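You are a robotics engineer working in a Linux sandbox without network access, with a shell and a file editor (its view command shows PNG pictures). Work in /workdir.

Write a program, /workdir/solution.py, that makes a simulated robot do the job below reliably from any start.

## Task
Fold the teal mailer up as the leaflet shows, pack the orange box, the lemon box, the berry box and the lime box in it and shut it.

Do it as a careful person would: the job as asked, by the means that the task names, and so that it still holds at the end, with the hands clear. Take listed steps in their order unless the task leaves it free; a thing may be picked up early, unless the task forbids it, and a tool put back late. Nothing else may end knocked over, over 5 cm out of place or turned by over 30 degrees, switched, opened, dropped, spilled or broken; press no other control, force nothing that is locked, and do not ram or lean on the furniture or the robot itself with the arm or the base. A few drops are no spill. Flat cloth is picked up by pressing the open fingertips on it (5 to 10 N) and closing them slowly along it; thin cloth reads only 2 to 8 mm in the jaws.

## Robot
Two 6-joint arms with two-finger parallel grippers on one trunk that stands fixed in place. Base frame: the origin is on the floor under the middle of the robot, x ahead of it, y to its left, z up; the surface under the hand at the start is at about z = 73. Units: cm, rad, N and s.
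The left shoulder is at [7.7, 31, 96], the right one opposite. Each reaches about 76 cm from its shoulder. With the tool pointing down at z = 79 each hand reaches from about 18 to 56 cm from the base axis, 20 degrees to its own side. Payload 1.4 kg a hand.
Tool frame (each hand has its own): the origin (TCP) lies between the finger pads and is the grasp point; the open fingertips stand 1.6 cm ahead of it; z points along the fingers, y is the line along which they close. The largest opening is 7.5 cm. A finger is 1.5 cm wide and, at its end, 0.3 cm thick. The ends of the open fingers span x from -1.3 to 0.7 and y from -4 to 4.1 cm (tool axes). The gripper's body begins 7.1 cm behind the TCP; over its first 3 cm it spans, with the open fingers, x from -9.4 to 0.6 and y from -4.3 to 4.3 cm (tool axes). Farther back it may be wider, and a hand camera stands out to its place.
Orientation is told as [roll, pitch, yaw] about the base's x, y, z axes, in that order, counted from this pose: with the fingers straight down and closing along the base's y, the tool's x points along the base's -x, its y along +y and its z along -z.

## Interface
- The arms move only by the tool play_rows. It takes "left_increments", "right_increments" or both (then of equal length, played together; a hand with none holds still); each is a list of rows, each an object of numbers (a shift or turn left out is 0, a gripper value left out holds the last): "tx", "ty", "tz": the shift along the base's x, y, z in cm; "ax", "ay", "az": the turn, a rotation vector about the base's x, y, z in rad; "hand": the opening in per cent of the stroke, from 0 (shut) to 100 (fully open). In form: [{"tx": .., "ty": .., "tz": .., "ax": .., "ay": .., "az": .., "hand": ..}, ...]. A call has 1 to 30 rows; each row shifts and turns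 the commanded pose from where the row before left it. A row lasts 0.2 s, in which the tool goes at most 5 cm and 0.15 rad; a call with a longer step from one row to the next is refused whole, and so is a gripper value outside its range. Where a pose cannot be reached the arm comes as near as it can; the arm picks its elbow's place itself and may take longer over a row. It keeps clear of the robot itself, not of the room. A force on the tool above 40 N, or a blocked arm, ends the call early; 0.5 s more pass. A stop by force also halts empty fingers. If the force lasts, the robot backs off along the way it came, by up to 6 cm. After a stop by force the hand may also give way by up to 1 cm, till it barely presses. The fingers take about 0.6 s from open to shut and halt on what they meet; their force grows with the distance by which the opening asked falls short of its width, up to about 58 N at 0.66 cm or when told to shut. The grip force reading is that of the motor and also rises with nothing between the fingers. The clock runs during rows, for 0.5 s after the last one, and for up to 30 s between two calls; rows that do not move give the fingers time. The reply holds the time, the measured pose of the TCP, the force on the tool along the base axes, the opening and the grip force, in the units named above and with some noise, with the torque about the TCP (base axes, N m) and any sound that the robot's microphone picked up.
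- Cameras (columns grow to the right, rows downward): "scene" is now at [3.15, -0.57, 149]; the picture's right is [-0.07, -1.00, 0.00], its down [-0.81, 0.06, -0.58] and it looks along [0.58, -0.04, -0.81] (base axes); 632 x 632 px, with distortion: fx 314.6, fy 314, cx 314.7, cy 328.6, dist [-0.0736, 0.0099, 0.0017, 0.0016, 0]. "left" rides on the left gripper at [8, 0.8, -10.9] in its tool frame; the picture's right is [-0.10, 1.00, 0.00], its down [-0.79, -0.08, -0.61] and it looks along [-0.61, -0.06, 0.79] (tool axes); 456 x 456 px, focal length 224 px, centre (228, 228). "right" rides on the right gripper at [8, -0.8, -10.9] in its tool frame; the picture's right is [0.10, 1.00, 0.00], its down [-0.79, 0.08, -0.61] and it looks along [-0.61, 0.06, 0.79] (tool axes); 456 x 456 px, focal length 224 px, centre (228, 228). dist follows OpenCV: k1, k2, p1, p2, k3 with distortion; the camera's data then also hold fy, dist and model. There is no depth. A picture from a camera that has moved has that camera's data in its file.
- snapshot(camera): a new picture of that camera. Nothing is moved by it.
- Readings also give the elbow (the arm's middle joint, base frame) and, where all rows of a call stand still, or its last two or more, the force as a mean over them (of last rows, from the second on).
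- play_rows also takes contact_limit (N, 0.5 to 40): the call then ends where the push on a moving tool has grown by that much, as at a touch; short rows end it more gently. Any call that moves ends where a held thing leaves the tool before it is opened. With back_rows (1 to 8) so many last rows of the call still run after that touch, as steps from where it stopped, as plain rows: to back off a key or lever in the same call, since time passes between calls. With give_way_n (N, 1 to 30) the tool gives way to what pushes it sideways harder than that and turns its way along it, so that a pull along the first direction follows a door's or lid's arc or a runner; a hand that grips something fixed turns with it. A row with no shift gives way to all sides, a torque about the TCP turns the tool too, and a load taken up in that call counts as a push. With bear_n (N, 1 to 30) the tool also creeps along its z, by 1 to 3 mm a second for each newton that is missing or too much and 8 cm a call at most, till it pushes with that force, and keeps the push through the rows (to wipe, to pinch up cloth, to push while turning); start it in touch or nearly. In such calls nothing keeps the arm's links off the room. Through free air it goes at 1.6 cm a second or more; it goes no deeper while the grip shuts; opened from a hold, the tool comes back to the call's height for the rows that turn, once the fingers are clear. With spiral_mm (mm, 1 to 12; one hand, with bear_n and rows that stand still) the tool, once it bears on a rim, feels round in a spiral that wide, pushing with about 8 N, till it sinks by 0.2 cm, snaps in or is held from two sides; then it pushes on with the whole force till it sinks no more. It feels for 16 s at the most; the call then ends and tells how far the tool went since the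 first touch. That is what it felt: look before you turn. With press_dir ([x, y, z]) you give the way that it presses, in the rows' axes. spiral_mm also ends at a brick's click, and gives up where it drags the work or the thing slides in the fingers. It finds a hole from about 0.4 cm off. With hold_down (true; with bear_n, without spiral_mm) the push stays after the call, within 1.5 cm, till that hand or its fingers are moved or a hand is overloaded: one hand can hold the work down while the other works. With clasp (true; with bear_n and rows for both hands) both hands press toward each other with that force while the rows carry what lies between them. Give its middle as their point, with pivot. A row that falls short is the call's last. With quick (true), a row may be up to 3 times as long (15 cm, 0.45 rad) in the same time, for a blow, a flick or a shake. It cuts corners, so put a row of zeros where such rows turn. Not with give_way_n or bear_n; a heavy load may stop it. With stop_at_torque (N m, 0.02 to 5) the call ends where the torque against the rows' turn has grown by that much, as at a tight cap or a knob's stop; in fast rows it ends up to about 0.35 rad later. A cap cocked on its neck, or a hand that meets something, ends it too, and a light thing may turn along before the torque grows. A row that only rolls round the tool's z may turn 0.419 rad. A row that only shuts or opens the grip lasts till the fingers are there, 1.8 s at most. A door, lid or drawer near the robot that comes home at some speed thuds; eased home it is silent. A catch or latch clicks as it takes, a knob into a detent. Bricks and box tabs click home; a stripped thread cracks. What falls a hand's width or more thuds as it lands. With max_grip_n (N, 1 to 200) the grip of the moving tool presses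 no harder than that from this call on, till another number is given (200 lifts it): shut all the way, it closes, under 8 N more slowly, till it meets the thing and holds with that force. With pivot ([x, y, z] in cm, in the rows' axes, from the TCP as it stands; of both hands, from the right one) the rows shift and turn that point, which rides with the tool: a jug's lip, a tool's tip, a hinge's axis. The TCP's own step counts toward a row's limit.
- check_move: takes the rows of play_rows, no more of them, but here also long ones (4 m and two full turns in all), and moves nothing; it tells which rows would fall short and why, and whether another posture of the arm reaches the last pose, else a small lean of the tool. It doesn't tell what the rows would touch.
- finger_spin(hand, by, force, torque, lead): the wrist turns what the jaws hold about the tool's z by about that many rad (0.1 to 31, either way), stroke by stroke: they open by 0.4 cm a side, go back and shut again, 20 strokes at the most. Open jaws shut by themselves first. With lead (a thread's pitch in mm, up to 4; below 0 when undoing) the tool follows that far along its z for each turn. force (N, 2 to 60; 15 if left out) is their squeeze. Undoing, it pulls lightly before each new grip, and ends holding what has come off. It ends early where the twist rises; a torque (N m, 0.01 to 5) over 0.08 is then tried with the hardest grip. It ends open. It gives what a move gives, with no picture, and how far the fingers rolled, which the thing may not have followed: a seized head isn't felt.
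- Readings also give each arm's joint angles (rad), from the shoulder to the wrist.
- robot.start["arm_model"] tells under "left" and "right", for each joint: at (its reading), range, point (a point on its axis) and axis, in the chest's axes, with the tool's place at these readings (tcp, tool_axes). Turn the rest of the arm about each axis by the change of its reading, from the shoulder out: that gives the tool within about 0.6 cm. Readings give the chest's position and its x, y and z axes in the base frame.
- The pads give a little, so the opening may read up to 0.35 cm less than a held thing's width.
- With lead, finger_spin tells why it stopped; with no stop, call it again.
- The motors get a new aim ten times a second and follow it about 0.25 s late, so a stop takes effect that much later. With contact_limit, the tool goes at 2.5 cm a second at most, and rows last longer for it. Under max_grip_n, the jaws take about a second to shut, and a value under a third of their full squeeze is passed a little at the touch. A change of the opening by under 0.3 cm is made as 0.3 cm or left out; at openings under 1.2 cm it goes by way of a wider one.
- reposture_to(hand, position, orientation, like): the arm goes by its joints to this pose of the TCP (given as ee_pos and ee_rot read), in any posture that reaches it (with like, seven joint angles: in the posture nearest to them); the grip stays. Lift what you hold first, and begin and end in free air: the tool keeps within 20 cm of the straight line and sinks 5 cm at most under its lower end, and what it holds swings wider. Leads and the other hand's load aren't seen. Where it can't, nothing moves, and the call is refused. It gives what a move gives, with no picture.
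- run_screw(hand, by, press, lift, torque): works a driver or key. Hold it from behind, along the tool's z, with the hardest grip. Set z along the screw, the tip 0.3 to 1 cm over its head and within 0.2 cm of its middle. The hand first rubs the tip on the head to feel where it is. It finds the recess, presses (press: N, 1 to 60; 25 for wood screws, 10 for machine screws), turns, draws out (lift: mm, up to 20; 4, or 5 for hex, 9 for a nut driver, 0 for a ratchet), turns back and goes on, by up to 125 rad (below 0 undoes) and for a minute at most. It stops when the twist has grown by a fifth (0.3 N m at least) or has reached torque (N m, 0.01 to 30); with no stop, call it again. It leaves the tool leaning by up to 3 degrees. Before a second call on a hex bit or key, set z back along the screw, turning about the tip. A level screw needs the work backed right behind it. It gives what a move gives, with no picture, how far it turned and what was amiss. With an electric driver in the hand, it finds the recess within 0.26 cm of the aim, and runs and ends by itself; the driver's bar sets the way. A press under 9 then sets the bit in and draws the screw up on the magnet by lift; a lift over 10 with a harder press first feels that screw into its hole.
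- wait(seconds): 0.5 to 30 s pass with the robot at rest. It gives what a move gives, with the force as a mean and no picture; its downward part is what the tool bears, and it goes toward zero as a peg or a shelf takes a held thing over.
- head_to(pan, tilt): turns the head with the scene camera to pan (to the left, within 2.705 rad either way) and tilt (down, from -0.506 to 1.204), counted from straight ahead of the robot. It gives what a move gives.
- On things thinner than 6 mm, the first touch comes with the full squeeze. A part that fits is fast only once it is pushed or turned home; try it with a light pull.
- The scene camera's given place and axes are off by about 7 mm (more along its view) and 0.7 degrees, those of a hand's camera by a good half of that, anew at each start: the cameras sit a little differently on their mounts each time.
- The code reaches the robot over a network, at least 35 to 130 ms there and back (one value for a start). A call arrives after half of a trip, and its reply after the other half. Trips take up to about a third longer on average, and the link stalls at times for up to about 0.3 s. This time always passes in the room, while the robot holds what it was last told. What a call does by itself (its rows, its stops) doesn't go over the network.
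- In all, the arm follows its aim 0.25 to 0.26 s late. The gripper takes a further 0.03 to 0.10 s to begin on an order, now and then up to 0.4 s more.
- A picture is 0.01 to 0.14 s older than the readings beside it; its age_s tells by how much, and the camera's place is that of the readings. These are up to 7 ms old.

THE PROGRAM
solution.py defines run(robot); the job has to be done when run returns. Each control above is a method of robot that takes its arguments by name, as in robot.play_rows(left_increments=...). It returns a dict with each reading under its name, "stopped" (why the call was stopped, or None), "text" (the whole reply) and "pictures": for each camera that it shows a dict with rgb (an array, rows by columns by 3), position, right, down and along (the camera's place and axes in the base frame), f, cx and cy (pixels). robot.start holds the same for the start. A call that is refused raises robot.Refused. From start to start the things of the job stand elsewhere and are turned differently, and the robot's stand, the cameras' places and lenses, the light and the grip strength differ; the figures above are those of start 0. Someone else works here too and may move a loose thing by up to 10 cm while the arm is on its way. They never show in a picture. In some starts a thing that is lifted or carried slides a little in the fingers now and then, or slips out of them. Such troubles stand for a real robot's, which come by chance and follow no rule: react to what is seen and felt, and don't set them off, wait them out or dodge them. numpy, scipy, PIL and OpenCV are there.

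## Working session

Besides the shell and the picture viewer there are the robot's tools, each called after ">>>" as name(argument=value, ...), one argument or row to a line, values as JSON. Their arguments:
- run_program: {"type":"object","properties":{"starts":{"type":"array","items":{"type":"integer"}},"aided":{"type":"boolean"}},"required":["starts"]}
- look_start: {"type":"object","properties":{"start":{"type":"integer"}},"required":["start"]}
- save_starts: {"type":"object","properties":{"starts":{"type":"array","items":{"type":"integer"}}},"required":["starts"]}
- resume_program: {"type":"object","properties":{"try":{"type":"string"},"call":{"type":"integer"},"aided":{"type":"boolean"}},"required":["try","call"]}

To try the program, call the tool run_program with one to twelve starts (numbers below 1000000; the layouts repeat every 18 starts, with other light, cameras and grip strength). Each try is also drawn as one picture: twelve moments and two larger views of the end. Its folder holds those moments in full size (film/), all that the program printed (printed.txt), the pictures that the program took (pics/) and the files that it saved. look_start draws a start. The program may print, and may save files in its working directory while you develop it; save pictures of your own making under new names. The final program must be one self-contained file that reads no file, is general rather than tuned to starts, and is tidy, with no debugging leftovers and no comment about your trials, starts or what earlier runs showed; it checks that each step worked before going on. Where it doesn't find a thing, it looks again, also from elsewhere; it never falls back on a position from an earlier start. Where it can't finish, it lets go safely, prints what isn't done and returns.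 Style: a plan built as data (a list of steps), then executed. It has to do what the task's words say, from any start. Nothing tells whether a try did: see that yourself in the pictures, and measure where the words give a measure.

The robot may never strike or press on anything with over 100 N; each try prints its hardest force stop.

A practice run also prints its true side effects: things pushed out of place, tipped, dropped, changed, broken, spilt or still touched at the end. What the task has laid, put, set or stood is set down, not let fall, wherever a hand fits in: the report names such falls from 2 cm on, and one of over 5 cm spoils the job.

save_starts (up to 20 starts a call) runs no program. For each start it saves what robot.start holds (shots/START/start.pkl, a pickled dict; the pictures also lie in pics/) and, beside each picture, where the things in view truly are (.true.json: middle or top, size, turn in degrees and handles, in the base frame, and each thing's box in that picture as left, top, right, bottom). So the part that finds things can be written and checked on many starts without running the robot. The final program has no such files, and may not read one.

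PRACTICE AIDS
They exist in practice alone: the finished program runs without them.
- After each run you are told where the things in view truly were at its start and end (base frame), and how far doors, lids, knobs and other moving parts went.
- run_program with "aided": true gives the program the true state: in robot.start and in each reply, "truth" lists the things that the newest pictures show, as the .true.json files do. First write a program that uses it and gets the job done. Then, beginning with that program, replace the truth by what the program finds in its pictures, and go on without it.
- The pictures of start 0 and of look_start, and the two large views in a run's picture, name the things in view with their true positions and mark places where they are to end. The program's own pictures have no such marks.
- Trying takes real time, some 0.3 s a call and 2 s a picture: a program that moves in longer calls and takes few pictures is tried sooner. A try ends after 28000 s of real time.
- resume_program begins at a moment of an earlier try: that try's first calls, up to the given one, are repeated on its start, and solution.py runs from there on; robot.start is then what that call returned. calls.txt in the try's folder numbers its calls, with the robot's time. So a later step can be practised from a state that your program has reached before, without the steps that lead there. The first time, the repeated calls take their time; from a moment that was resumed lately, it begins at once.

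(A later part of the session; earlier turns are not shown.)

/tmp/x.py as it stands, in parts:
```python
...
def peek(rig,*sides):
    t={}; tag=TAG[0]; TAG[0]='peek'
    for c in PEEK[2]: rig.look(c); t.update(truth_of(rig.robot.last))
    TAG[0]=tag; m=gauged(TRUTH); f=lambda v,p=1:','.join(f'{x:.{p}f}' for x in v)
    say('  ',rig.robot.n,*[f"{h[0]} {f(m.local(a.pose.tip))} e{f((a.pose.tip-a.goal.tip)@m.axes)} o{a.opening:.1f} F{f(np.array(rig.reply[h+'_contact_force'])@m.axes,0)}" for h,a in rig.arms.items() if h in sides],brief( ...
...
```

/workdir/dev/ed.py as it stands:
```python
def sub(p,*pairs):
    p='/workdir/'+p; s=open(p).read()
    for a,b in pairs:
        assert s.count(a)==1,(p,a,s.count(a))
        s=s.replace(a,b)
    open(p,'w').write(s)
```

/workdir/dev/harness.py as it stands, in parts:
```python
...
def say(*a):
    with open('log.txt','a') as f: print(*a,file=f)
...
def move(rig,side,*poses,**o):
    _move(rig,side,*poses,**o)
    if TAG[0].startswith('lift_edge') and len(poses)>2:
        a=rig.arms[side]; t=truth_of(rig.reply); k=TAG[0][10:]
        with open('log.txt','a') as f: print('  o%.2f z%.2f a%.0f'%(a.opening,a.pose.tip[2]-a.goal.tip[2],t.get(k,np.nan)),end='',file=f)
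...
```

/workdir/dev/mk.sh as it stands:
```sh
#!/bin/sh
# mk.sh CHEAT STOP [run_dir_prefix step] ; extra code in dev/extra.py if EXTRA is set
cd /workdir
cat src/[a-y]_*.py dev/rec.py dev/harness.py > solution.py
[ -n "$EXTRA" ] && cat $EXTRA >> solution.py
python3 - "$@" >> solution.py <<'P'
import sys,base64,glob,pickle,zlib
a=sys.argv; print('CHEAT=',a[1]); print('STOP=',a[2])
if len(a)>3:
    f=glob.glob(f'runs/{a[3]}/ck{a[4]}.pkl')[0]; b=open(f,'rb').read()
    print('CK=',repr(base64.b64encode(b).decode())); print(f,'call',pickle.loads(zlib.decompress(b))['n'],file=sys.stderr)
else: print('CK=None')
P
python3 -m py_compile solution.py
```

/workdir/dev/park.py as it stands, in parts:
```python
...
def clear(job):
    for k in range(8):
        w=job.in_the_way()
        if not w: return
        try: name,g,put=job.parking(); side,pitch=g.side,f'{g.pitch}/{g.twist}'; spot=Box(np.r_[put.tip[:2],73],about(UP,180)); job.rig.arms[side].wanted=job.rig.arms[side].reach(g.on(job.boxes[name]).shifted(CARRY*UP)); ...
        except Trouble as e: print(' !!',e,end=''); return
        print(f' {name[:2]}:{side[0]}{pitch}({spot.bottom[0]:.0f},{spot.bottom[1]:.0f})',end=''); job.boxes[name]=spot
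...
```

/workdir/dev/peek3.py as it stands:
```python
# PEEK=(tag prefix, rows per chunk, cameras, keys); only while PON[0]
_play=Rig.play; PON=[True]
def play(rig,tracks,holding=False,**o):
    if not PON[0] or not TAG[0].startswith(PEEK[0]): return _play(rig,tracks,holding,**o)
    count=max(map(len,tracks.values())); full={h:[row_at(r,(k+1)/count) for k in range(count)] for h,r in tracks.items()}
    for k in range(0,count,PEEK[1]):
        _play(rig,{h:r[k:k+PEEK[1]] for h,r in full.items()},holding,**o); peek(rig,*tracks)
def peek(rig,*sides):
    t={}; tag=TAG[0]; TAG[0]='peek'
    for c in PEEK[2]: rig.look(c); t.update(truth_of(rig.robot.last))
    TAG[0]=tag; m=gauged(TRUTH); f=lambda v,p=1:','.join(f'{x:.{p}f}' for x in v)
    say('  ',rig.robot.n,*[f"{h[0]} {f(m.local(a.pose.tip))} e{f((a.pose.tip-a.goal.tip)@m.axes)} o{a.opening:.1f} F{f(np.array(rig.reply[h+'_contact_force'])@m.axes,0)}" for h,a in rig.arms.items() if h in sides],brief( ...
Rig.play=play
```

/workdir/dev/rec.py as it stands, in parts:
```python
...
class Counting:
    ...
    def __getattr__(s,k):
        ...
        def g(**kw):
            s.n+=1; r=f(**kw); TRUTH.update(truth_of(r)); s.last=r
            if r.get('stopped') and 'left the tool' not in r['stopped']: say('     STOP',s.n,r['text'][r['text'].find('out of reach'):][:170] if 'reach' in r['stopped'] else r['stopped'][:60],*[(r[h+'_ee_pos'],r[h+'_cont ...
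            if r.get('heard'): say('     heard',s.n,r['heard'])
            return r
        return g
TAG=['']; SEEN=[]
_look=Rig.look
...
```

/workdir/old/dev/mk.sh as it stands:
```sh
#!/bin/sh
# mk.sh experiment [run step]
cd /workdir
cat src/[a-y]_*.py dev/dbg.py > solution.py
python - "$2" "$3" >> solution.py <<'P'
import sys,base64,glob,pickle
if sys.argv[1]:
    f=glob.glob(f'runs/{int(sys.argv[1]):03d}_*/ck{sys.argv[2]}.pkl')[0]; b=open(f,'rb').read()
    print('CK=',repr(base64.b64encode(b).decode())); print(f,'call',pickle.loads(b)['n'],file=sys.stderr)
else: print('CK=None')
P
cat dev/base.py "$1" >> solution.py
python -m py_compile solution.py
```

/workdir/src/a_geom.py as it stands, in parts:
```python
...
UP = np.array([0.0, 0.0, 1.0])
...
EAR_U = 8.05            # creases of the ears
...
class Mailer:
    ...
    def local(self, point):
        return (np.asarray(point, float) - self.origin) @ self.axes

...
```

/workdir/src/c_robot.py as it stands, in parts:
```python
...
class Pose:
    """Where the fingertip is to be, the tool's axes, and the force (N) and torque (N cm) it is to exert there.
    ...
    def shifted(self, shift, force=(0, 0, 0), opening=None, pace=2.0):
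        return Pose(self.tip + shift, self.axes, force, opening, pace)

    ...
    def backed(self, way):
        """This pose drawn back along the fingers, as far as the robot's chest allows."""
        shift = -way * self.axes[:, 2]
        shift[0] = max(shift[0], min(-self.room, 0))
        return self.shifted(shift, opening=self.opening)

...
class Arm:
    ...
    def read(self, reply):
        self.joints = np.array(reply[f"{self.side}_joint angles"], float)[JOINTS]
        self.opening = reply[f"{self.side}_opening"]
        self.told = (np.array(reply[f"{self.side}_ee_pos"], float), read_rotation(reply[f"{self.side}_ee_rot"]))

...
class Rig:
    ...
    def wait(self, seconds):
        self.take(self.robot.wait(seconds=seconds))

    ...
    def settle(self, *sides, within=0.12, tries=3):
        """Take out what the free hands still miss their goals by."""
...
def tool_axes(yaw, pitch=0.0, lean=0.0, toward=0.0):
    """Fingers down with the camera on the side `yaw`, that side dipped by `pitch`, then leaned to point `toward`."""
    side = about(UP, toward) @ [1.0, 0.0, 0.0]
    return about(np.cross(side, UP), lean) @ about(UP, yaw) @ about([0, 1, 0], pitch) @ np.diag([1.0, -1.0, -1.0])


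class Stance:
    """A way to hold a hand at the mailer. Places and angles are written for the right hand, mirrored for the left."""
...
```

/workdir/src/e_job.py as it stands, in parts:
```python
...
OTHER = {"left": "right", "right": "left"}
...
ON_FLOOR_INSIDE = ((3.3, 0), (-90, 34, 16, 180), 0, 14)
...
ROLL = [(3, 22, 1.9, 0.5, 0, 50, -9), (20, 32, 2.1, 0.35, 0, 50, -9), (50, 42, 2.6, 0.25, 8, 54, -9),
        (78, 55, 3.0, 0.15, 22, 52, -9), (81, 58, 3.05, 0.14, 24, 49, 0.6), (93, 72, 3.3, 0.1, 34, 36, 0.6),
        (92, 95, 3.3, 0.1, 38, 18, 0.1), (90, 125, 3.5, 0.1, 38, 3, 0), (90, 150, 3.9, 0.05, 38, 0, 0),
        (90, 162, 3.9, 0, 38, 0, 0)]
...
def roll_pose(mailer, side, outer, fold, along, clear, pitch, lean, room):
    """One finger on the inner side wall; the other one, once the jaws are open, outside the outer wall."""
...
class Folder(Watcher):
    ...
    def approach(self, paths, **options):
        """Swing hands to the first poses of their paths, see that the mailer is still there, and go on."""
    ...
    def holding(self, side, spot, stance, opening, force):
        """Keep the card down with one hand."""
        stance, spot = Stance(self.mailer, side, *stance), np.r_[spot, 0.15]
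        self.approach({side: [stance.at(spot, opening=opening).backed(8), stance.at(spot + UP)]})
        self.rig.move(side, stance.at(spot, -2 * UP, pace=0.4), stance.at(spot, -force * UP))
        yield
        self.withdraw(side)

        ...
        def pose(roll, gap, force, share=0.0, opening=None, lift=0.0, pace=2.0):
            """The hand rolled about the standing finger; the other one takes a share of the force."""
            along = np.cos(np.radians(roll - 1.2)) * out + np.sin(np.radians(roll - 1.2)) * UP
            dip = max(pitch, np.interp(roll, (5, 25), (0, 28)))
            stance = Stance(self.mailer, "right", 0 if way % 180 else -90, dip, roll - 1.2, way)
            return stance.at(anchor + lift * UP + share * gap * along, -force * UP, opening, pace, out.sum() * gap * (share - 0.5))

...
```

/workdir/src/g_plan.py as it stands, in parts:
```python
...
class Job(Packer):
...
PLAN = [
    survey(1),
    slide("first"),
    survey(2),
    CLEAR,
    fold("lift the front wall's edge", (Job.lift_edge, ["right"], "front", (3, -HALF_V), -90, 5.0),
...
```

>>> resume_program(
  try="118_start2",
  call=356,
  aided=true,
)

```text
start 2: the program ran to its end; ended at 805 s after 56 calls; force stops 0; side effects: none; picture: runs/120_start2/film.png
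truly, at the start (base frame, cm): teal mailer middle [41.1, 14.9, 73.1], turned -100.0 degrees; orange box middle [40.6, 33.1, 74.1], turned -78.0 degrees; teal mailer inside top [41.5, 14.9, 73.2], turned -100.0 degrees; lemon box middle [56.2, -17.9, 73.9], turned -141.0 degrees; berry box middle [54.1, 40.4, 73.9], turned -19.0 degrees; lime box middle [45.2, -16.0, 73.9], turned -7.0 degrees; teal mailer left front ear middle [35.7, 26.2, 73.1], turned to -0.0 degrees (shut 90.0, open 0.0); teal mailer left wall top middle [43.4, 28.3, 73.1], turned to -0.0 degrees (shut 90.0, open 0.0); teal mailer left inner wall middle [43.8, 30.9, 73.1], turned to 0.0 degrees (shut 90.0, open 0.0); teal mailer left outer wall middle [42.9, 25.6, 73.1], turned to -0.0 degrees (shut 90.0, open 0.0); teal mailer right front ear middle [32.3, 6.2, 73.1], turned to 0.0 degrees (shut 90.0, open 0.0); teal mailer right inner wall middle [38.4, -1.0, 73.1], turned to -0.0 degrees (shut 90.0, open 0.0); teal mailer right wall top middle [38.8, 1.6, 73.1], turned to -0.0 degrees (shut 90.0, open 0.0); teal mailer front wall middle [33.8, 16.2, 73.1], turned to 0.0 degrees (shut 90.0, open 0.0); teal mailer right outer wall middle [39.3, 4.3, 73.1], turned to 0.0 degrees (shut 90.0, open 0.0); teal mailer left back ear middle [49.9, 23.7, 73.1], turned to 0.0 degrees (shut 90.0, open 0.0)
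truly, at the end (base frame, cm): teal mailer middle [41.5, 1.8, 73.1], turned -89.0 degrees; orange box middle [55.6, 30.1, 73.9], turned 1.0 degrees; teal mailer inside top [41.9, 1.8, 73.2], turned -89.0 degrees; lemon box middle [36.7, -25.9, 73.9], turned 179.0 degrees; berry box middle [54.1, 40.4, 73.9], turned -19.0 degrees; lime box middle [46.8, -25.8, 73.9], turned -1.0 degrees; flask cup middle [47.5, -55.0, 89.6], turned -90.0 degrees; cracked liner middle [49.5, -39.0, 81.7], turned 90.0 degrees; flask casing middle [47.5, -55.0, 80.5], turned -90.0 degrees; mill crank middle [49.0, 60.3, 76.1], turned -90.0 degrees; teal mailer left inner wall middle [41.3, 18.0, 73.1], turned to 0.3 degrees (shut 90.0, open 0.0); teal mailer left wall top middle [41.4, 15.3, 73.1], turned to -0.3 degrees (shut 90.0, open 0.0); teal mailer left lid wing middle [47.4, 11.1, 83.0], turned to 0.2 degrees (shut 90.0, open 0.0); domed thumb nut middle [55.0, 57.0, 75.0], turned 90.0 degrees; ring burr middle [43.5, 68.5, 74.3], turned -120.0 degrees; teal mailer right wall top middle [41.7, -9.6, 77.2], turned to 49.2 degrees (shut 90.0, open 0.0)
truly, parts that move: teal mailer left front ear turns from 90 (shut) to 0 (open) degrees: -0 at the start, -0 to 91.4 on the way, 91.3 at the end; teal mailer left wall top turns from 90 (shut) to 0 (open) degrees: -0 at the start, -0.3 to 0.1 on the way, -0.3 at the end; teal mailer left inner wall turns from 90 (shut) to 0 (open) degrees: 0 at the start, 0 to 0.3 on the way, 0.3 at the end; teal mailer left outer wall turns from 90 (shut) to 0 (open) degrees: -0 at the start, -0.1 to 0.1 on the way, 0.1 at the end; teal mailer right front ear turns from 90 (shut) to 0 (open) degrees: 0 at the start, 0 to 110.6 on the way, 87.3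 at the end; teal mailer right inner wall turns from 90 (shut) to 0 (open) degrees: -0 at the start, -1 to 83.8 on the way, 50.3 at the end; teal mailer right wall top turns from 90 (shut) to 0 (open) degrees: -0 at the start, -0.1 to 89.9 on the way, 49.2 at the end; teal mailer front wall turns from 90 (shut) to 0 (open) degrees: 0 at the start, 0 to 90.2 on the way, 81.3 at the end
FAILED 13 could not roll the right side over and latch it
c 413 cpu 4 {}
```

```bash
cd /workdir && cat runs/120_start2/log.txt | cut -c1-200; grep -n "356\|357\|358\|359" runs/118_start2/calls.txt | head; head -3 runs/118_start2/calls.txt; wc -l runs/118_start2/calls.txt
```

```text
== 13 c358
[c358 t740] latch_side right
   374 r 6.9,-0.3,2.7 e-0.2,0.4,0.5 o2.7 F1,-1,3 x=41.4 y=1.9 yaw=-89 ro=90 rr=90 ri=52 front=87 back=83
   376 r 7.7,-0.3,2.9 e-0.4,0.4,0.3 o1.1 F-1,3,0 x=41.4 y=1.9 yaw=-89 ro=90 rr=88 ri=79 front=87 back=84
   378 r 7.7,-0.3,2.9 e-0.4,0.4,0.3 o1.1 F-1,2,0 x=41.4 y=1.9 yaw=-89 ro=90 rr=87 ri=79 front=87 back=84
   380 r 7.7,-0.3,2.9 e-0.4,0.4,0.3 o1.1 F-2,2,1 x=41.4 y=1.9 yaw=-89 ro=90 rr=85 ri=82 front=87 back=84
   382 r 7.8,-0.6,2.6 e-0.3,0.1,0.1 o1.1 F0,1,10 x=41.4 y=1.9 yaw=-89 ro=89 rr=86 ri=82 front=87 back=84
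   384 r 7.8,-0.4,2.8 e-0.3,0.3,0.3 o1.1 F-2,3,-3 x=41.4 y=1.9 yaw=-89 ro=89 rr=86 ri=82 front=87 back=84
   386 r 7.9,-0.8,2.5 e-0.2,-0.1,-0.1 o1.1 F-1,1,12 x=41.4 y=1.9 yaw=-89 ro=89 rr=86 ri=82 front=87 back=84
   388 r 7.7,-0.4,2.8 e-0.4,0.3,0.2 o1.1 F-1,1,-3 x=41.4 y=1.9 yaw=-89 ro=89 rr=85 ri=83 front=87 back=84
   390 r 8.1,-1.0,2.2 e0.0,-0.3,-0.3 o1.1 F-0,1,18 x=41.4 y=1.9 yaw=-89 ro=89 rr=85 ri=84 front=87 back=84
   392 r 7.4,-1.5,4.5 e-0.6,0.3,0.6 o2.4 F-1,3,-1 x=41.4 y=1.8 yaw=-89 ro=85 rr=61 ri=61 front=81 back=84
   394 r 8.0,-5.1,8.3 e0.0,-0.0,0.2 o2.4 F-1,2,-1 x=41.4 y=1.8 yaw=-89 ro=51 rr=49 ri=50 front=81 back=84
   396 l -5.1,-3.4,5.9 e-0.2,-0.0,-0.1 o0.0 F2,2,-1 x=41.5 y=1.8 yaw=-89 ro=51 rr=49 ri=50 front=81
   398 l -5.4,-4.3,7.2 e-0.1,-0.1,-0.0 o0.0 F2,1,-1 x=41.5 y=1.8 yaw=-89 ro=51 rr=49 ri=50 front=81
   400 l -14.7,-3.5,10.8 e-0.0,0.1,0.2 o7.5 F0,-0,-1 x=41.5 y=1.8 yaw=-89 ro=51 rr=49 ri=50 front=81
   402 l -20.4,-3.2,16.4 e-0.3,0.1,0.1 o7.5 F1,-0,-0 x=41.5 y=1.8 yaw=-89 ro=51 rr=49 ri=50 front=81 back=84
   404 r 15.5,-4.6,11.7 e-0.1,0.2,0.1 o7.5 F-1,1,-1 x=41.5 y=1.8 yaw=-89 ro=51 rr=49 ri=50 front=81
   406 r 19.0,-3.9,16.5 e0.0,0.2,0.2 o7.5 F-1,-3,-3 x=41.5 y=1.8 yaw=-89 ro=51 rr=49 ri=50
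     -> front=81 back=85 lfe=92 lbe=90 rfe=93 rbe=81 ro=50 rr=50 ri=50 rw=-3 x=42.3 y=1.6 yaw=-89 ERR rfe+6
FAILED 13 could not roll the right side over and latch it
   411 l -38.1,-12.2,24.6 e-0.2,0.1,0.2 o7.5 F0,-1,-2 r 40.3,-13.3,24.4 e0.2,0.2,0.0 o7.5 F-1,-1,-2 x=41.5 y=1.8 yaw=-89 rr=49 ri=50
   413 l -39.9,-14.4,26.1 e-0.1,0.1,0.1 o7.5 F0,2,-1 r 42.3,-16.0,26.2 e0.1,0.2,0.2 o7.5 F-0,-1,-2 x=41.5 y=1.8 yaw=-89 rr=49
185:185 356.6 s play_rows
186:186 359.1 s wait
356:356 740.1 s snapshot
357:357 740.3 s snapshot
358:358 746.8 s play_rows
359:359 748.2 s play_rows
1 1.2 s head_to
2 4.5 s play_rows
3 4.6 s snapshot
442 runs/118_start2/calls.txt
```

```bash
cd /workdir && cat > /tmp/e.py <<'P'
def latch_side(self, side):
    rig, mailer = self.rig, self.mailer; PON[0]=False
    low, keys = Stance(mailer, side, -90, 0, 50, 180), ROLL[:-1]
    with self.holding(OTHER[side], *ON_FLOOR_INSIDE):
        self.approach({side: [low.at([21.5, -1, 6], opening=0), low.at([20.5, -1, 1])]}, max_grip_n=10)
        rig.move(side, low.at([20, -1, 0.3], -0.5 * UP, pace=0.4), low.at([17, -1, 0.3], -0.5 * UP, pace=0.6))
        for first, last in zip(keys, keys[1:]):
            between = [last] if first[-1] < 0 <= last[-1] else np.linspace(first, last, 6)[1:]
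            rig.move(side, *(roll_pose(mailer, side, *key) for key in between))
        peek(rig,side); PON[0]=True
        stance=Stance(mailer,side,-90,38)
        clicks = rig.clicks
        at=lambda h,f=0,o=None,p=2,u=EAR_U:stance.at([u,0.3,h],-f*UP,o,p)
        rig.move(side, at(0.2,0,2.6,0.4,7.3),at(0.2,3,2.6,0.4,7.3))
        floor=mailer.local(rig.arms[side].pose.tip)[2]-0.34; say('floor',floor)
        rig.move(side, at(floor+0.9,0,2.6,0.3,7.3)); rig.settle(side)
        rig.move(side, *[at(floor+0.9,-1,0,0.3)]*6,max_grip_n=12)
        rig.move(side, at(floor+0.9,22,None,0.15),*[at(floor+0.9,22)]*4)
        for grip, down in ((10, 22), (12, 24)):
            if rig.clicks == clicks:
                rig.move(side, *[at(floor,0,1.6)]*3,at(3,0,None,1))
                rig.move(side, *[at(3,0,0)]*6,max_grip_n=grip)
                rig.move(side, at(3,down,None,0.15),*[at(3,down)]*4)
        squeeze=at(1)
        rig.move(side, *[squeeze.shifted(0, opening=2.5)] * 3, squeeze.shifted(2*UP), squeeze.shifted(2*UP).backed(7))
    self.touching.clear()
Job.latch_side=latch_side; PLAN[13]=PLAN[13]._replace(action=(latch_side,'right'))
PEEK=('latch_side',8,['scene'],('x','y','yaw','right outer','right rim','right inner','front','back')); ONLY=1
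P
cat dev/peek3.py /tmp/e.py > /tmp/x.py; EXTRA=/tmp/x.py sh dev/mk.sh 0 14 118_start2 c357
```

```text
runs/118_start2/ckc357.pkl call 357
```

>>> resume_program(
  try="118_start2",
  call=356,
  aided=true,
)

```text
start 2: the program ran to its end; ended at 803 s after 52 calls; force stops 0; side effects: none; picture: runs/121_start2/film.png
truly, at the start (base frame, cm): teal mailer middle [41.1, 14.9, 73.1], turned -100.0 degrees; orange box middle [40.6, 33.1, 74.1], turned -78.0 degrees; teal mailer inside top [41.5, 14.9, 73.2], turned -100.0 degrees; lemon box middle [56.2, -17.9, 73.9], turned -141.0 degrees; berry box middle [54.1, 40.4, 73.9], turned -19.0 degrees; lime box middle [45.2, -16.0, 73.9], turned -7.0 degrees; teal mailer left front ear middle [35.7, 26.2, 73.1], turned to -0.0 degrees (shut 90.0, open 0.0); teal mailer left wall top middle [43.4, 28.3, 73.1], turned to -0.0 degrees (shut 90.0, open 0.0); teal mailer left inner wall middle [43.8, 30.9, 73.1], turned to 0.0 degrees (shut 90.0, open 0.0); teal mailer left outer wall middle [42.9, 25.6, 73.1], turned to -0.0 degrees (shut 90.0, open 0.0); teal mailer right front ear middle [32.3, 6.2, 73.1], turned to 0.0 degrees (shut 90.0, open 0.0); teal mailer right inner wall middle [38.4, -1.0, 73.1], turned to -0.0 degrees (shut 90.0, open 0.0); teal mailer right wall top middle [38.8, 1.6, 73.1], turned to -0.0 degrees (shut 90.0, open 0.0); teal mailer front wall middle [33.8, 16.2, 73.1], turned to 0.0 degrees (shut 90.0, open 0.0); teal mailer right outer wall middle [39.3, 4.3, 73.1], turned to 0.0 degrees (shut 90.0, open 0.0); teal mailer left back ear middle [49.9, 23.7, 73.1], turned to 0.0 degrees (shut 90.0, open 0.0)
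truly, at the end (base frame, cm): teal mailer middle [43.5, 2.2, 73.1], turned -101.0 degrees; orange box middle [55.6, 30.1, 73.9], turned 1.0 degrees; teal mailer inside top [43.8, 2.1, 73.2], turned -101.0 degrees; lemon box middle [36.7, -25.9, 73.9], turned 179.0 degrees; berry box middle [54.1, 40.4, 73.9], turned -19.0 degrees; lime box middle [46.8, -25.8, 73.9], turned -1.0 degrees; cracked liner middle [49.5, -39.0, 81.7], turned 90.0 degrees; flask cup middle [47.5, -55.0, 89.6], turned -90.0 degrees; flask casing middle [47.5, -55.0, 80.5], turned -90.0 degrees; teal mailer left lid wing middle [50.5, 10.3, 83.0], turned to 0.2 degrees (shut 90.0, open 0.0); teal mailer left inner wall middle [46.6, 18.1, 73.1], turned to 0.3 degrees (shut 90.0, open 0.0); teal mailer left front ear middle [42.2, 10.6, 75.5], turned to 91.2 degrees (shut 90.0, open 0.0); teal mailer left wall top middle [46.1, 15.5, 73.1], turned to -0.3 degrees (shut 90.0, open 0.0); teal mailer tuck flap middle [49.0, 1.1, 89.8], turned to 0.3 degrees (shut 90.0, open 0.0); teal mailer right lid wing middle [46.9, -7.9, 83.0], turned to 0.6 degrees (shut 90.0, open 0.0); teal mailer left outer wall middle [45.5, 12.8, 73.1], turned to 0.1 degrees (shut 90.0, open 0.0)
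truly, parts that move: teal mailer left front ear turns from 90 (shut) to 0 (open) degrees: -0 at the start, -0 to 91.3 on the way, 91.2 at the end; teal mailer left wall top turns from 90 (shut) to 0 (open) degrees: -0 at the start, -0.3 to -0 on the way, -0.3 at the end; teal mailer left inner wall turns from 90 (shut) to 0 (open) degrees: 0 at the start, 0 to 0.3 on the way, 0.3 at the end; teal mailer left outer wall turns from 90 (shut) to 0 (open) degrees: -0 at the start, -0 to 0.1 on the way, 0.1 at the end; teal mailer right front ear turns from 90 (shut) to 0 (open) degrees: 0 at the start, 0 to 90.5 on the way, 89.4 at the end; teal mailer right inner wall turns from 90 (shut) to 0 (open) degrees: -0 at the start, -0 to 93.3 on the way, 91 at the end; teal mailer right wall top turns from 90 (shut) to 0 (open) degrees: -0 at the start, -0 to 93.9 on the way, 88.2 at the end; teal mailer front wall turns from 90 (shut) to 0 (open) degrees: 0 at the start, 0 to 87.9 on the way, 87.9 at the end
FAILED 13 could not roll the right side over and latch it
REST out of reach, approached as far as the arm can: row 6 (row 6: joint 4 at its end (1 is at the shoulder); short by 1.2 cm and 0.035 rad)
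right_ee_pos: [31.27, -36.5, 97.54]
right_ee_rot: [-0.002, -0.15, 0.937]
right_contact_force: [0.6, 0.5, -0.4]
right_wrist_torque: [0.0, 0.0, 0.05]
right_opening: 7
c 409 cpu 4 {}
```

```bash
cd /workdir && cat runs/121_start2/log.txt | cut -c1-200 | head -24
```

```text
== 13 c358
[c358 t740] latch_side right
   376 r 6.8,-0.3,2.8 e-0.2,0.4,0.6 o2.5 F2,-2,2 x=41.4 y=1.8 yaw=-89 ro=90 rr=90 ri=53 front=87 back=83
   378 r 7.1,0.1,0.2 e-0.2,-0.5,-0.3 o2.4 F0,-2,2 x=41.4 y=1.8 yaw=-89 ro=90 rr=94 ri=67 front=87 back=84
floor -0.13063029628795791
   380 r 7.0,0.3,1.1 e-0.3,-0.3,0.0 o2.4 F0,-1,-2 x=41.4 y=1.8 yaw=-89 ro=89 rr=92 ri=64 front=87 back=84
   382 r 7.0,0.6,1.3 e-0.3,0.0,0.2 o2.4 F0,-2,-0 x=41.4 y=1.8 yaw=-89 ro=89 rr=93 ri=63 front=87 back=84
   384 r 7.0,0.6,1.2 e-0.2,-0.0,0.1 o2.4 F-0,-2,1 x=41.4 y=1.8 yaw=-89 ro=89 rr=93 ri=63 front=87 back=84
   386 r 7.1,0.6,1.3 e-0.2,0.0,0.2 o2.4 F1,-1,0 x=41.4 y=1.8 yaw=-89 ro=89 rr=93 ri=62 front=87 back=84
   388 r 7.6,0.8,1.4 e-0.4,0.2,0.3 o1.2 F-1,1,-0 x=41.4 y=1.8 yaw=-89 ro=90 rr=78 ri=93 front=87 back=84
     heard 389 click
   391 r 8.2,-1.0,-0.3 e0.4,-1.4,-1.5 o0.6 F0,-1,19 x=41.6 y=1.6 yaw=-89 ro=90 rr=89 ri=92 front=87 back=86
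   393 r 8.2,-0.9,4.4 e0.4,-0.2,-0.3 o2.5 F-1,2,-1 x=41.6 y=1.6 yaw=-89 ro=89 rr=88 ri=91 front=88 back=88
   395 r 8.3,-4.3,8.5 e0.5,-0.4,-0.3 o2.5 F-1,3,0 x=41.6 y=1.6 yaw=-89 ro=89 rr=88 ri=91 front=88 back=88
   397 l -0.2,-0.2,13.0 e3.3,6.9,5.8 o0.0 F-0,3,-2 x=43.5 y=2.2 yaw=-101 ro=89 rr=88 ri=91 front=88
   399 l -10.2,-1.8,18.1 e3.7,6.8,6.7 o7.4 F0,-4,-0 x=43.5 y=2.2 yaw=-101 ro=89 rr=88 ri=91 front=88
   401 l -14.7,-2.7,22.9 e3.5,6.6,6.6 o7.4 F1,-2,-2 x=43.5 y=2.2 yaw=-101 ro=89 rr=88 ri=91 front=88 back=88
   403 r 18.1,-2.8,12.5 e0.2,-0.2,-0.2 o7.5 F1,-2,-2 x=43.5 y=2.2 yaw=-101 ro=89 rr=88 ri=91 front=88
   405 r 20.5,-2.1,16.2 e0.3,-0.2,-0.1 o7.5 F-1,-1,-2 x=43.5 y=2.2 yaw=-101 ro=89 rr=88 ri=91
     -> front=90 back=87 tuck=2 lfe=93 lbe=89 lo=2 rfe=91 rbe=85 ro=88 rr=52 ri=52 rw=-3 x=44.2 y=1.9 yaw=-101 ERR rr-37 ri-39
FAILED 13 could not roll the right side over and latch it
```

```bash
cd /workdir && sed -n 386,400p runs/121_start2/calls.txt; python3 - <<'P'
exec(open('/workdir/dev/ed.py').read())
sub('dev/rec.py',("            if r.get('heard')","            elif r.get('stopped'): say('     left-tool',s.n,r['stopped'][:30]) if not VERB else say(r['text'])\n            if r.get('heard')"),("TAG=['']; SEEN=[]","TAG=['']; SEEN=[]; VERB=0"))
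P
echo "VERB=1" >> /tmp/e.py; cat dev/peek3.py /tmp/e.py > /tmp/x.py; EXTRA=/tmp/x.py sh dev/mk.sh 0 14 118_start2 c357
```

```text
386 780.6 s play_rows
387 780.7 s snapshot
388 782.0 s play_rows
389 783.8 s play_rows
390 783.9 s snapshot
391 786.1 s play_rows
392 786.2 s snapshot
393 787.4 s play_rows
394 787.5 s snapshot
395 790.1 s play_rows
396 790.2 s snapshot
397 792.5 s play_rows
398 792.5 s snapshot
399 794.2 s play_rows
400 794.3 s snapshotruns/118_start2/ckc357.pkl call 357
```

>>> resume_program(
  try="118_start2",
  call=356,
  aided=true,
)

```text
start 2: the program ran to its end; ended at 813 s after 62 calls; force stops 0; side effects: none; picture: runs/122_start2/film.png
truly, at the start (base frame, cm): teal mailer middle [41.1, 14.9, 73.1], turned -100.0 degrees; orange box middle [40.6, 33.1, 74.1], turned -78.0 degrees; teal mailer inside top [41.5, 14.9, 73.2], turned -100.0 degrees; lemon box middle [56.2, -17.9, 73.9], turned -141.0 degrees; berry box middle [54.1, 40.4, 73.9], turned -19.0 degrees; lime box middle [45.2, -16.0, 73.9], turned -7.0 degrees; teal mailer left front ear middle [35.7, 26.2, 73.1], turned to -0.0 degrees (shut 90.0, open 0.0); teal mailer left wall top middle [43.4, 28.3, 73.1], turned to -0.0 degrees (shut 90.0, open 0.0); teal mailer left inner wall middle [43.8, 30.9, 73.1], turned to 0.0 degrees (shut 90.0, open 0.0); teal mailer left outer wall middle [42.9, 25.6, 73.1], turned to -0.0 degrees (shut 90.0, open 0.0); teal mailer right front ear middle [32.3, 6.2, 73.1], turned to 0.0 degrees (shut 90.0, open 0.0); teal mailer right inner wall middle [38.4, -1.0, 73.1], turned to -0.0 degrees (shut 90.0, open 0.0); teal mailer right wall top middle [38.8, 1.6, 73.1], turned to -0.0 degrees (shut 90.0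, open 0.0); teal mailer front wall middle [33.8, 16.2, 73.1], turned to 0.0 degrees (shut 90.0, open 0.0); teal mailer right outer wall middle [39.3, 4.3, 73.1], turned to 0.0 degrees (shut 90.0, open 0.0); teal mailer left back ear middle [49.9, 23.7, 73.1], turned to 0.0 degrees (shut 90.0, open 0.0)
truly, at the end (base frame, cm): teal mailer middle [41.4, 1.6, 73.1], turned -90.0 degrees; orange box middle [55.6, 30.1, 73.9], turned 1.0 degrees; teal mailer inside top [41.8, 1.6, 73.2], turned -90.0 degrees; lemon box middle [36.7, -25.9, 73.9], turned 179.0 degrees; berry box middle [54.1, 40.4, 73.9], turned -19.0 degrees; lime box middle [46.8, -25.8, 73.9], turned -1.0 degrees; flask cup middle [47.5, -55.0, 89.6], turned -90.0 degrees; cracked liner middle [49.5, -39.0, 81.7], turned 90.0 degrees; flask casing middle [47.5, -55.0, 80.5], turned -90.0 degrees; mill crank middle [49.0, 60.3, 76.1], turned -90.0 degrees; teal mailer left inner wall middle [41.4, 17.8, 73.1], turned to 0.3 degrees (shut 90.0, open 0.0); teal mailer left lid wing middle [46.7, 10.9, 83.0], turned to 0.2 degrees (shut 90.0, open 0.0); teal mailer left wall top middle [41.4, 15.2, 73.1], turned to -0.3 degrees (shut 90.0, open 0.0); domed thumb nut middle [55.0, 57.0, 75.0], turned 90.0 degrees; ring burr middle [43.5, 68.5, 74.3], turned -120.0 degrees; teal mailer left front ear middle [38.5, 9.6, 75.5], turned to 91.2 degrees (shut 90.0, open 0.0)
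truly, parts that move: teal mailer left front ear turns from 90 (shut) to 0 (open) degrees: -0 at the start, -0 to 91.3 on the way, 91.2 at the end; teal mailer left wall top turns from 90 (shut) to 0 (open) degrees: -0 at the start, -0.3 to -0 on the way, -0.3 at the end; teal mailer left inner wall turns from 90 (shut) to 0 (open) degrees: 0 at the start, 0 to 0.3 on the way, 0.3 at the end; teal mailer left outer wall turns from 90 (shut) to 0 (open) degrees: -0 at the start, -0 to 0.4 on the way, 0.4 at the end; teal mailer right front ear turns from 90 (shut) to 0 (open) degrees: 0 at the start, 0 to 90.4 on the way, 89.4 at the end; teal mailer right inner wall turns from 90 (shut) to 0 (open) degrees: -0 at the start, -0 to 104.8 on the way, 86.8 at the end; teal mailer right wall top turns from 90 (shut) to 0 (open) degrees: -0 at the start, -0 to 96.6 on the way, 92.4 at the end; teal mailer front wall turns from 90 (shut) to 0 (open) degrees: 0 at the start, 0 to 87.9 on the way, 87.9 at the end
DONE 14
c 419 cpu 4 {}
```

```bash
cd /workdir && cat runs/122_start2/log.txt | cut -c1-200 | sed -n 9,45p
```

```text
   388 r 7.1,1.0,1.3 e-0.3,0.3,0.2 o2.4 F2,-3,1 x=41.3 y=1.9 yaw=-89 ro=89 rr=94 ri=62 front=87 back=84
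   390 r 7.6,1.0,1.2 e-0.5,0.3,0.2 o1.2 F-1,1,-0 x=41.3 y=1.9 yaw=-89 ro=90 rr=79 ri=91 front=87 back=84
   392 r 8.2,-0.5,-0.4 e0.2,-1.2,-1.5 o0.6 F-2,1,17 x=41.3 y=1.8 yaw=-89 ro=90 rr=76 ri=105 front=87 back=84
   394 r 7.9,0.8,2.6 e-0.1,0.1,0.1 o1.6 F-1,0,-1 x=41.3 y=1.8 yaw=-89 ro=90 rr=80 ri=99 front=87 back=84
   396 r 8.0,0.8,3.3 e-0.0,0.1,-0.0 o1.6 F1,-1,-2 x=41.3 y=1.8 yaw=-89 ro=90 rr=80 ri=99 front=87 back=84
   398 r 8.0,0.9,3.3 e-0.0,0.1,-0.1 o0.6 F-1,0,-1 x=41.3 y=1.8 yaw=-90 ro=90 rr=81 ri=99 front=87 back=84
     heard 399 click
   400 r 8.3,0.3,2.6 e0.3,-0.5,-0.8 o0.7 F-1,0,18 x=41.3 y=1.8 yaw=-90 ro=90 rr=97 ri=84 front=87 back=87
   402 r 8.2,0.0,4.6 e0.3,0.3,-0.1 o2.5 F-1,2,-2 x=41.3 y=1.7 yaw=-90 ro=89 rr=92 ri=87 front=88 back=88
   404 r 8.3,-3.3,8.7 e0.3,0.1,-0.1 o2.5 F-1,2,-2 x=41.3 y=1.7 yaw=-90 ro=89 rr=92 ri=87 front=88 back=88
   406 l -5.4,-4.1,7.3 e-0.0,0.1,0.1 o0.0 F2,2,-1 x=41.4 y=1.6 yaw=-90 ro=89 rr=92 ri=87 front=88
   408 l -16.0,-3.5,11.6 e-0.1,0.2,0.1 o7.5 F0,-0,-1 x=41.4 y=1.6 yaw=-90 ro=89 rr=92 ri=87 front=88
   410 l -20.4,-3.4,16.4 e-0.1,0.2,0.1 o7.5 F1,-0,-1 x=41.4 y=1.6 yaw=-90 ro=89 rr=92 ri=87 front=88 back=88
   412 r 16.4,-3.7,12.8 e-0.0,0.2,0.1 o7.5 F-1,1,-1 x=41.4 y=1.6 yaw=-90 ro=89 rr=92 ri=87
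   414 r 19.0,-3.4,16.4 e0.1,0.2,0.1 o7.5 F-1,-1,-1 x=41.4 y=1.6 yaw=-90 ro=89 rr=92 ri=87
     -> front=94 back=87 tuck=2 lfe=94 lbe=88 lw=4 rfe=92 rbe=87 ro=85 rr=88 ri=88 rw=-2 x=42.0 y=1.3 yaw=-90 ERR lw+4 ro-4 rr-4
   419 l -39.9,-15.1,26.3 e-0.1,0.0,0.3 o7.5 F0,-1,-2 r 42.3,-15.2,26.0 e0.1,0.1,0.0 o7.5 F-1,1,-0 x=41.4 y=1.6 yaw=-90
```

```bash
cd /workdir && cat > /tmp/e2.py <<'P'
def latch_side(self, side):
    rig, mailer = self.rig, self.mailer; r=rig.robot
    def show(t):
        x=r.wait(seconds=1); say(t,x['left_contact_force'],x['left_ee_pos'],x['right_ee_pos'])
    with self.holding(OTHER[side], *ON_FLOOR_INSIDE):
        show('hold')
        rig.move('right',Pose([30,-22,76],tool_axes(180),opening=0,pace=None))
        show('moved')
        say(r.play_rows(right_increments=[{'tz':-0.5}]*20,contact_limit=8)['stopped']); show('contact')
        say(r.play_rows(right_increments=[{'tz':-1.5}]*20)['stopped']); show('force')
        r.play_rows(right_increments=[{'tz':2}]*5,left_increments=[{'tz':3}]*5)
        raise SystemExit
Job.latch_side=latch_side; PLAN[13]=PLAN[13]._replace(action=(latch_side,'right')); ONLY=1
P
EXTRA=/tmp/e2.py sh dev/mk.sh 0 14 118_start2 c357
```

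```text
runs/118_start2/ckc357.pkl call 357
```

>>> resume_program(
  try="118_start2",
  call=356,
)

```text
start 2: the program ran to its end; ended at 761 s after 12 calls; force stops 1, the hardest at 50 N; side effects: none; picture: runs/123_start2/film.png
truly, at the start (base frame, cm): teal mailer middle [41.1, 14.9, 73.1], turned -100.0 degrees; orange box middle [40.6, 33.1, 74.1], turned -78.0 degrees; teal mailer inside top [41.5, 14.9, 73.2], turned -100.0 degrees; lemon box middle [56.2, -17.9, 73.9], turned -141.0 degrees; berry box middle [54.1, 40.4, 73.9], turned -19.0 degrees; lime box middle [45.2, -16.0, 73.9], turned -7.0 degrees; teal mailer left front ear middle [35.7, 26.2, 73.1], turned to -0.0 degrees (shut 90.0, open 0.0); teal mailer left wall top middle [43.4, 28.3, 73.1], turned to -0.0 degrees (shut 90.0, open 0.0); teal mailer left inner wall middle [43.8, 30.9, 73.1], turned to 0.0 degrees (shut 90.0, open 0.0); teal mailer left outer wall middle [42.9, 25.6, 73.1], turned to -0.0 degrees (shut 90.0, open 0.0); teal mailer right front ear middle [32.3, 6.2, 73.1], turned to 0.0 degrees (shut 90.0, open 0.0); teal mailer right inner wall middle [38.4, -1.0, 73.1], turned to -0.0 degrees (shut 90.0, open 0.0); teal mailer right wall top middle [38.8, 1.6, 73.1], turned to -0.0 degrees (shut 90.0, open 0.0); teal mailer front wall middle [33.8, 16.2, 73.1], turned to 0.0 degrees (shut 90.0, open 0.0); teal mailer right outer wall middle [39.3, 4.3, 73.1], turned to 0.0 degrees (shut 90.0, open 0.0); teal mailer left back ear middle [49.9, 23.7, 73.1], turned to 0.0 degrees (shut 90.0, open 0.0)
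truly, at the end (base frame, cm): teal mailer middle [41.5, 1.8, 73.1], turned -89.0 degrees; orange box middle [55.6, 30.1, 73.9], turned 1.0 degrees; teal mailer inside top [41.9, 1.8, 73.2], turned -89.0 degrees; lemon box middle [36.7, -25.9, 73.9], turned 179.0 degrees; lime box middle [46.8, -25.8, 73.9], turned -1.0 degrees; teal mailer tuck flap middle [48.1, 1.9, 89.8], turned to 0.3 degrees (shut 90.0, open 0.0); teal mailer lid middle [47.4, 1.9, 82.8], turned to -0.5 degrees (shut 90.0, open 0.0); teal mailer left lid wing middle [47.3, 11.1, 83.0], turned to 0.2 degrees (shut 90.0, open 0.0); teal mailer left front ear middle [38.5, 9.7, 75.5], turned to 91.3 degrees (shut 90.0, open 0.0); teal mailer left back ear middle [44.4, 10.0, 75.6], turned to 86.7 degrees (shut 90.0, open 0.0); teal mailer front wall middle [36.5, 1.7, 75.6], turned to 87.0 degrees (shut 90.0, open 0.0); teal mailer back wall middle [46.7, 1.9, 75.6], turned to 84.4 degrees (shut 90.0, open 0.0); teal mailer right lid wing middle [47.5, -7.4, 83.0], turned to 0.6 degrees (shut 90.0, open 0.0); teal mailer left outer wall middle [41.4, 12.6, 73.1], turned to 0.1 degrees (shut 90.0, open 0.0); teal mailer right front ear middle [38.7, -6.3, 75.5], turned to 89.5 degrees (shut 90.0, open 0.0); teal mailer left wall top middle [41.3, 15.3, 73.1], turned to -0.3 degrees (shut 90.0, open 0.0)
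truly, parts that move: teal mailer left front ear turns from 90 (shut) to 0 (open) degrees: -0 at the start, -0 to 91.3 on the way, 91.3 at the end; teal mailer left wall top turns from 90 (shut) to 0 (open) degrees: -0 at the start, -0.3 to -0 on the way, -0.3 at the end; teal mailer left inner wall turns from 90 (shut) to 0 (open) degrees: 0 at the start, 0 to 0.3 on the way, 0.3 at the end; teal mailer left outer wall turns from 90 (shut) to 0 (open) degrees: -0 at the start, -0 to 0.1 on the way, 0.1 at the end; teal mailer right front ear turns from 90 (shut) to 0 (open) degrees: 0 at the start, 0 to 89.6 on the way, 89.5 at the end; teal mailer right inner wall turns from 90 (shut) to 0 (open) degrees: -0 at the start, -0 to 7.4 on the way, 7.4 at the end; teal mailer right wall top turns from 90 (shut) to 0 (open) degrees: -0 at the start, -0 to 1.2 on the way, 1.2 at the end; teal mailer front wall turns from 90 (shut) to 0 (open) degrees: 0 at the start, 0 to 87 on the way, 87 at the end
```

```bash
cd /workdir && cat runs/123_start2/log.txt | cut -c1-200
```

```text
== 13 c358
[c358 t740] latch_side right
hold [-3.6, 1.9, 20.4] [40.43, 5.59, 74.6] [37.88, -18.4, 90.67]
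moved [-4.0, 2.6, 20.3] [40.44, 5.59, 74.6] [28.83, -22.11, 77.67]
     STOP 365 stopped in row 9 (right hand): the force on the tool changed ([28.76, -22.15, 74.65], [0.7, -0.5, -0.4], 0.0)
stopped in row 9 (right hand): the force on the tool changed by as much as was asked; the commanded pose now lies on the row's line, as far along as the tool got
contact [1.3, 0.3, 0.8] [40.88, 5.3, 75.0] [28.77, -22.15, 74.65]
     STOP 367 stopped in row 4 (right hand): the force on the tool passed  ([28.78, -22.23, 74.65], [3.6, 1.1, 5.7], 0.0)
stopped in row 4 (right hand): the force on the tool passed its limit at 50 N (the readings are from after the stop); the commanded pose is now the measured one
force [-0.5, 0.1, -0.2] [40.91, 5.29, 75.03] [28.82, -22.22, 74.66]
```

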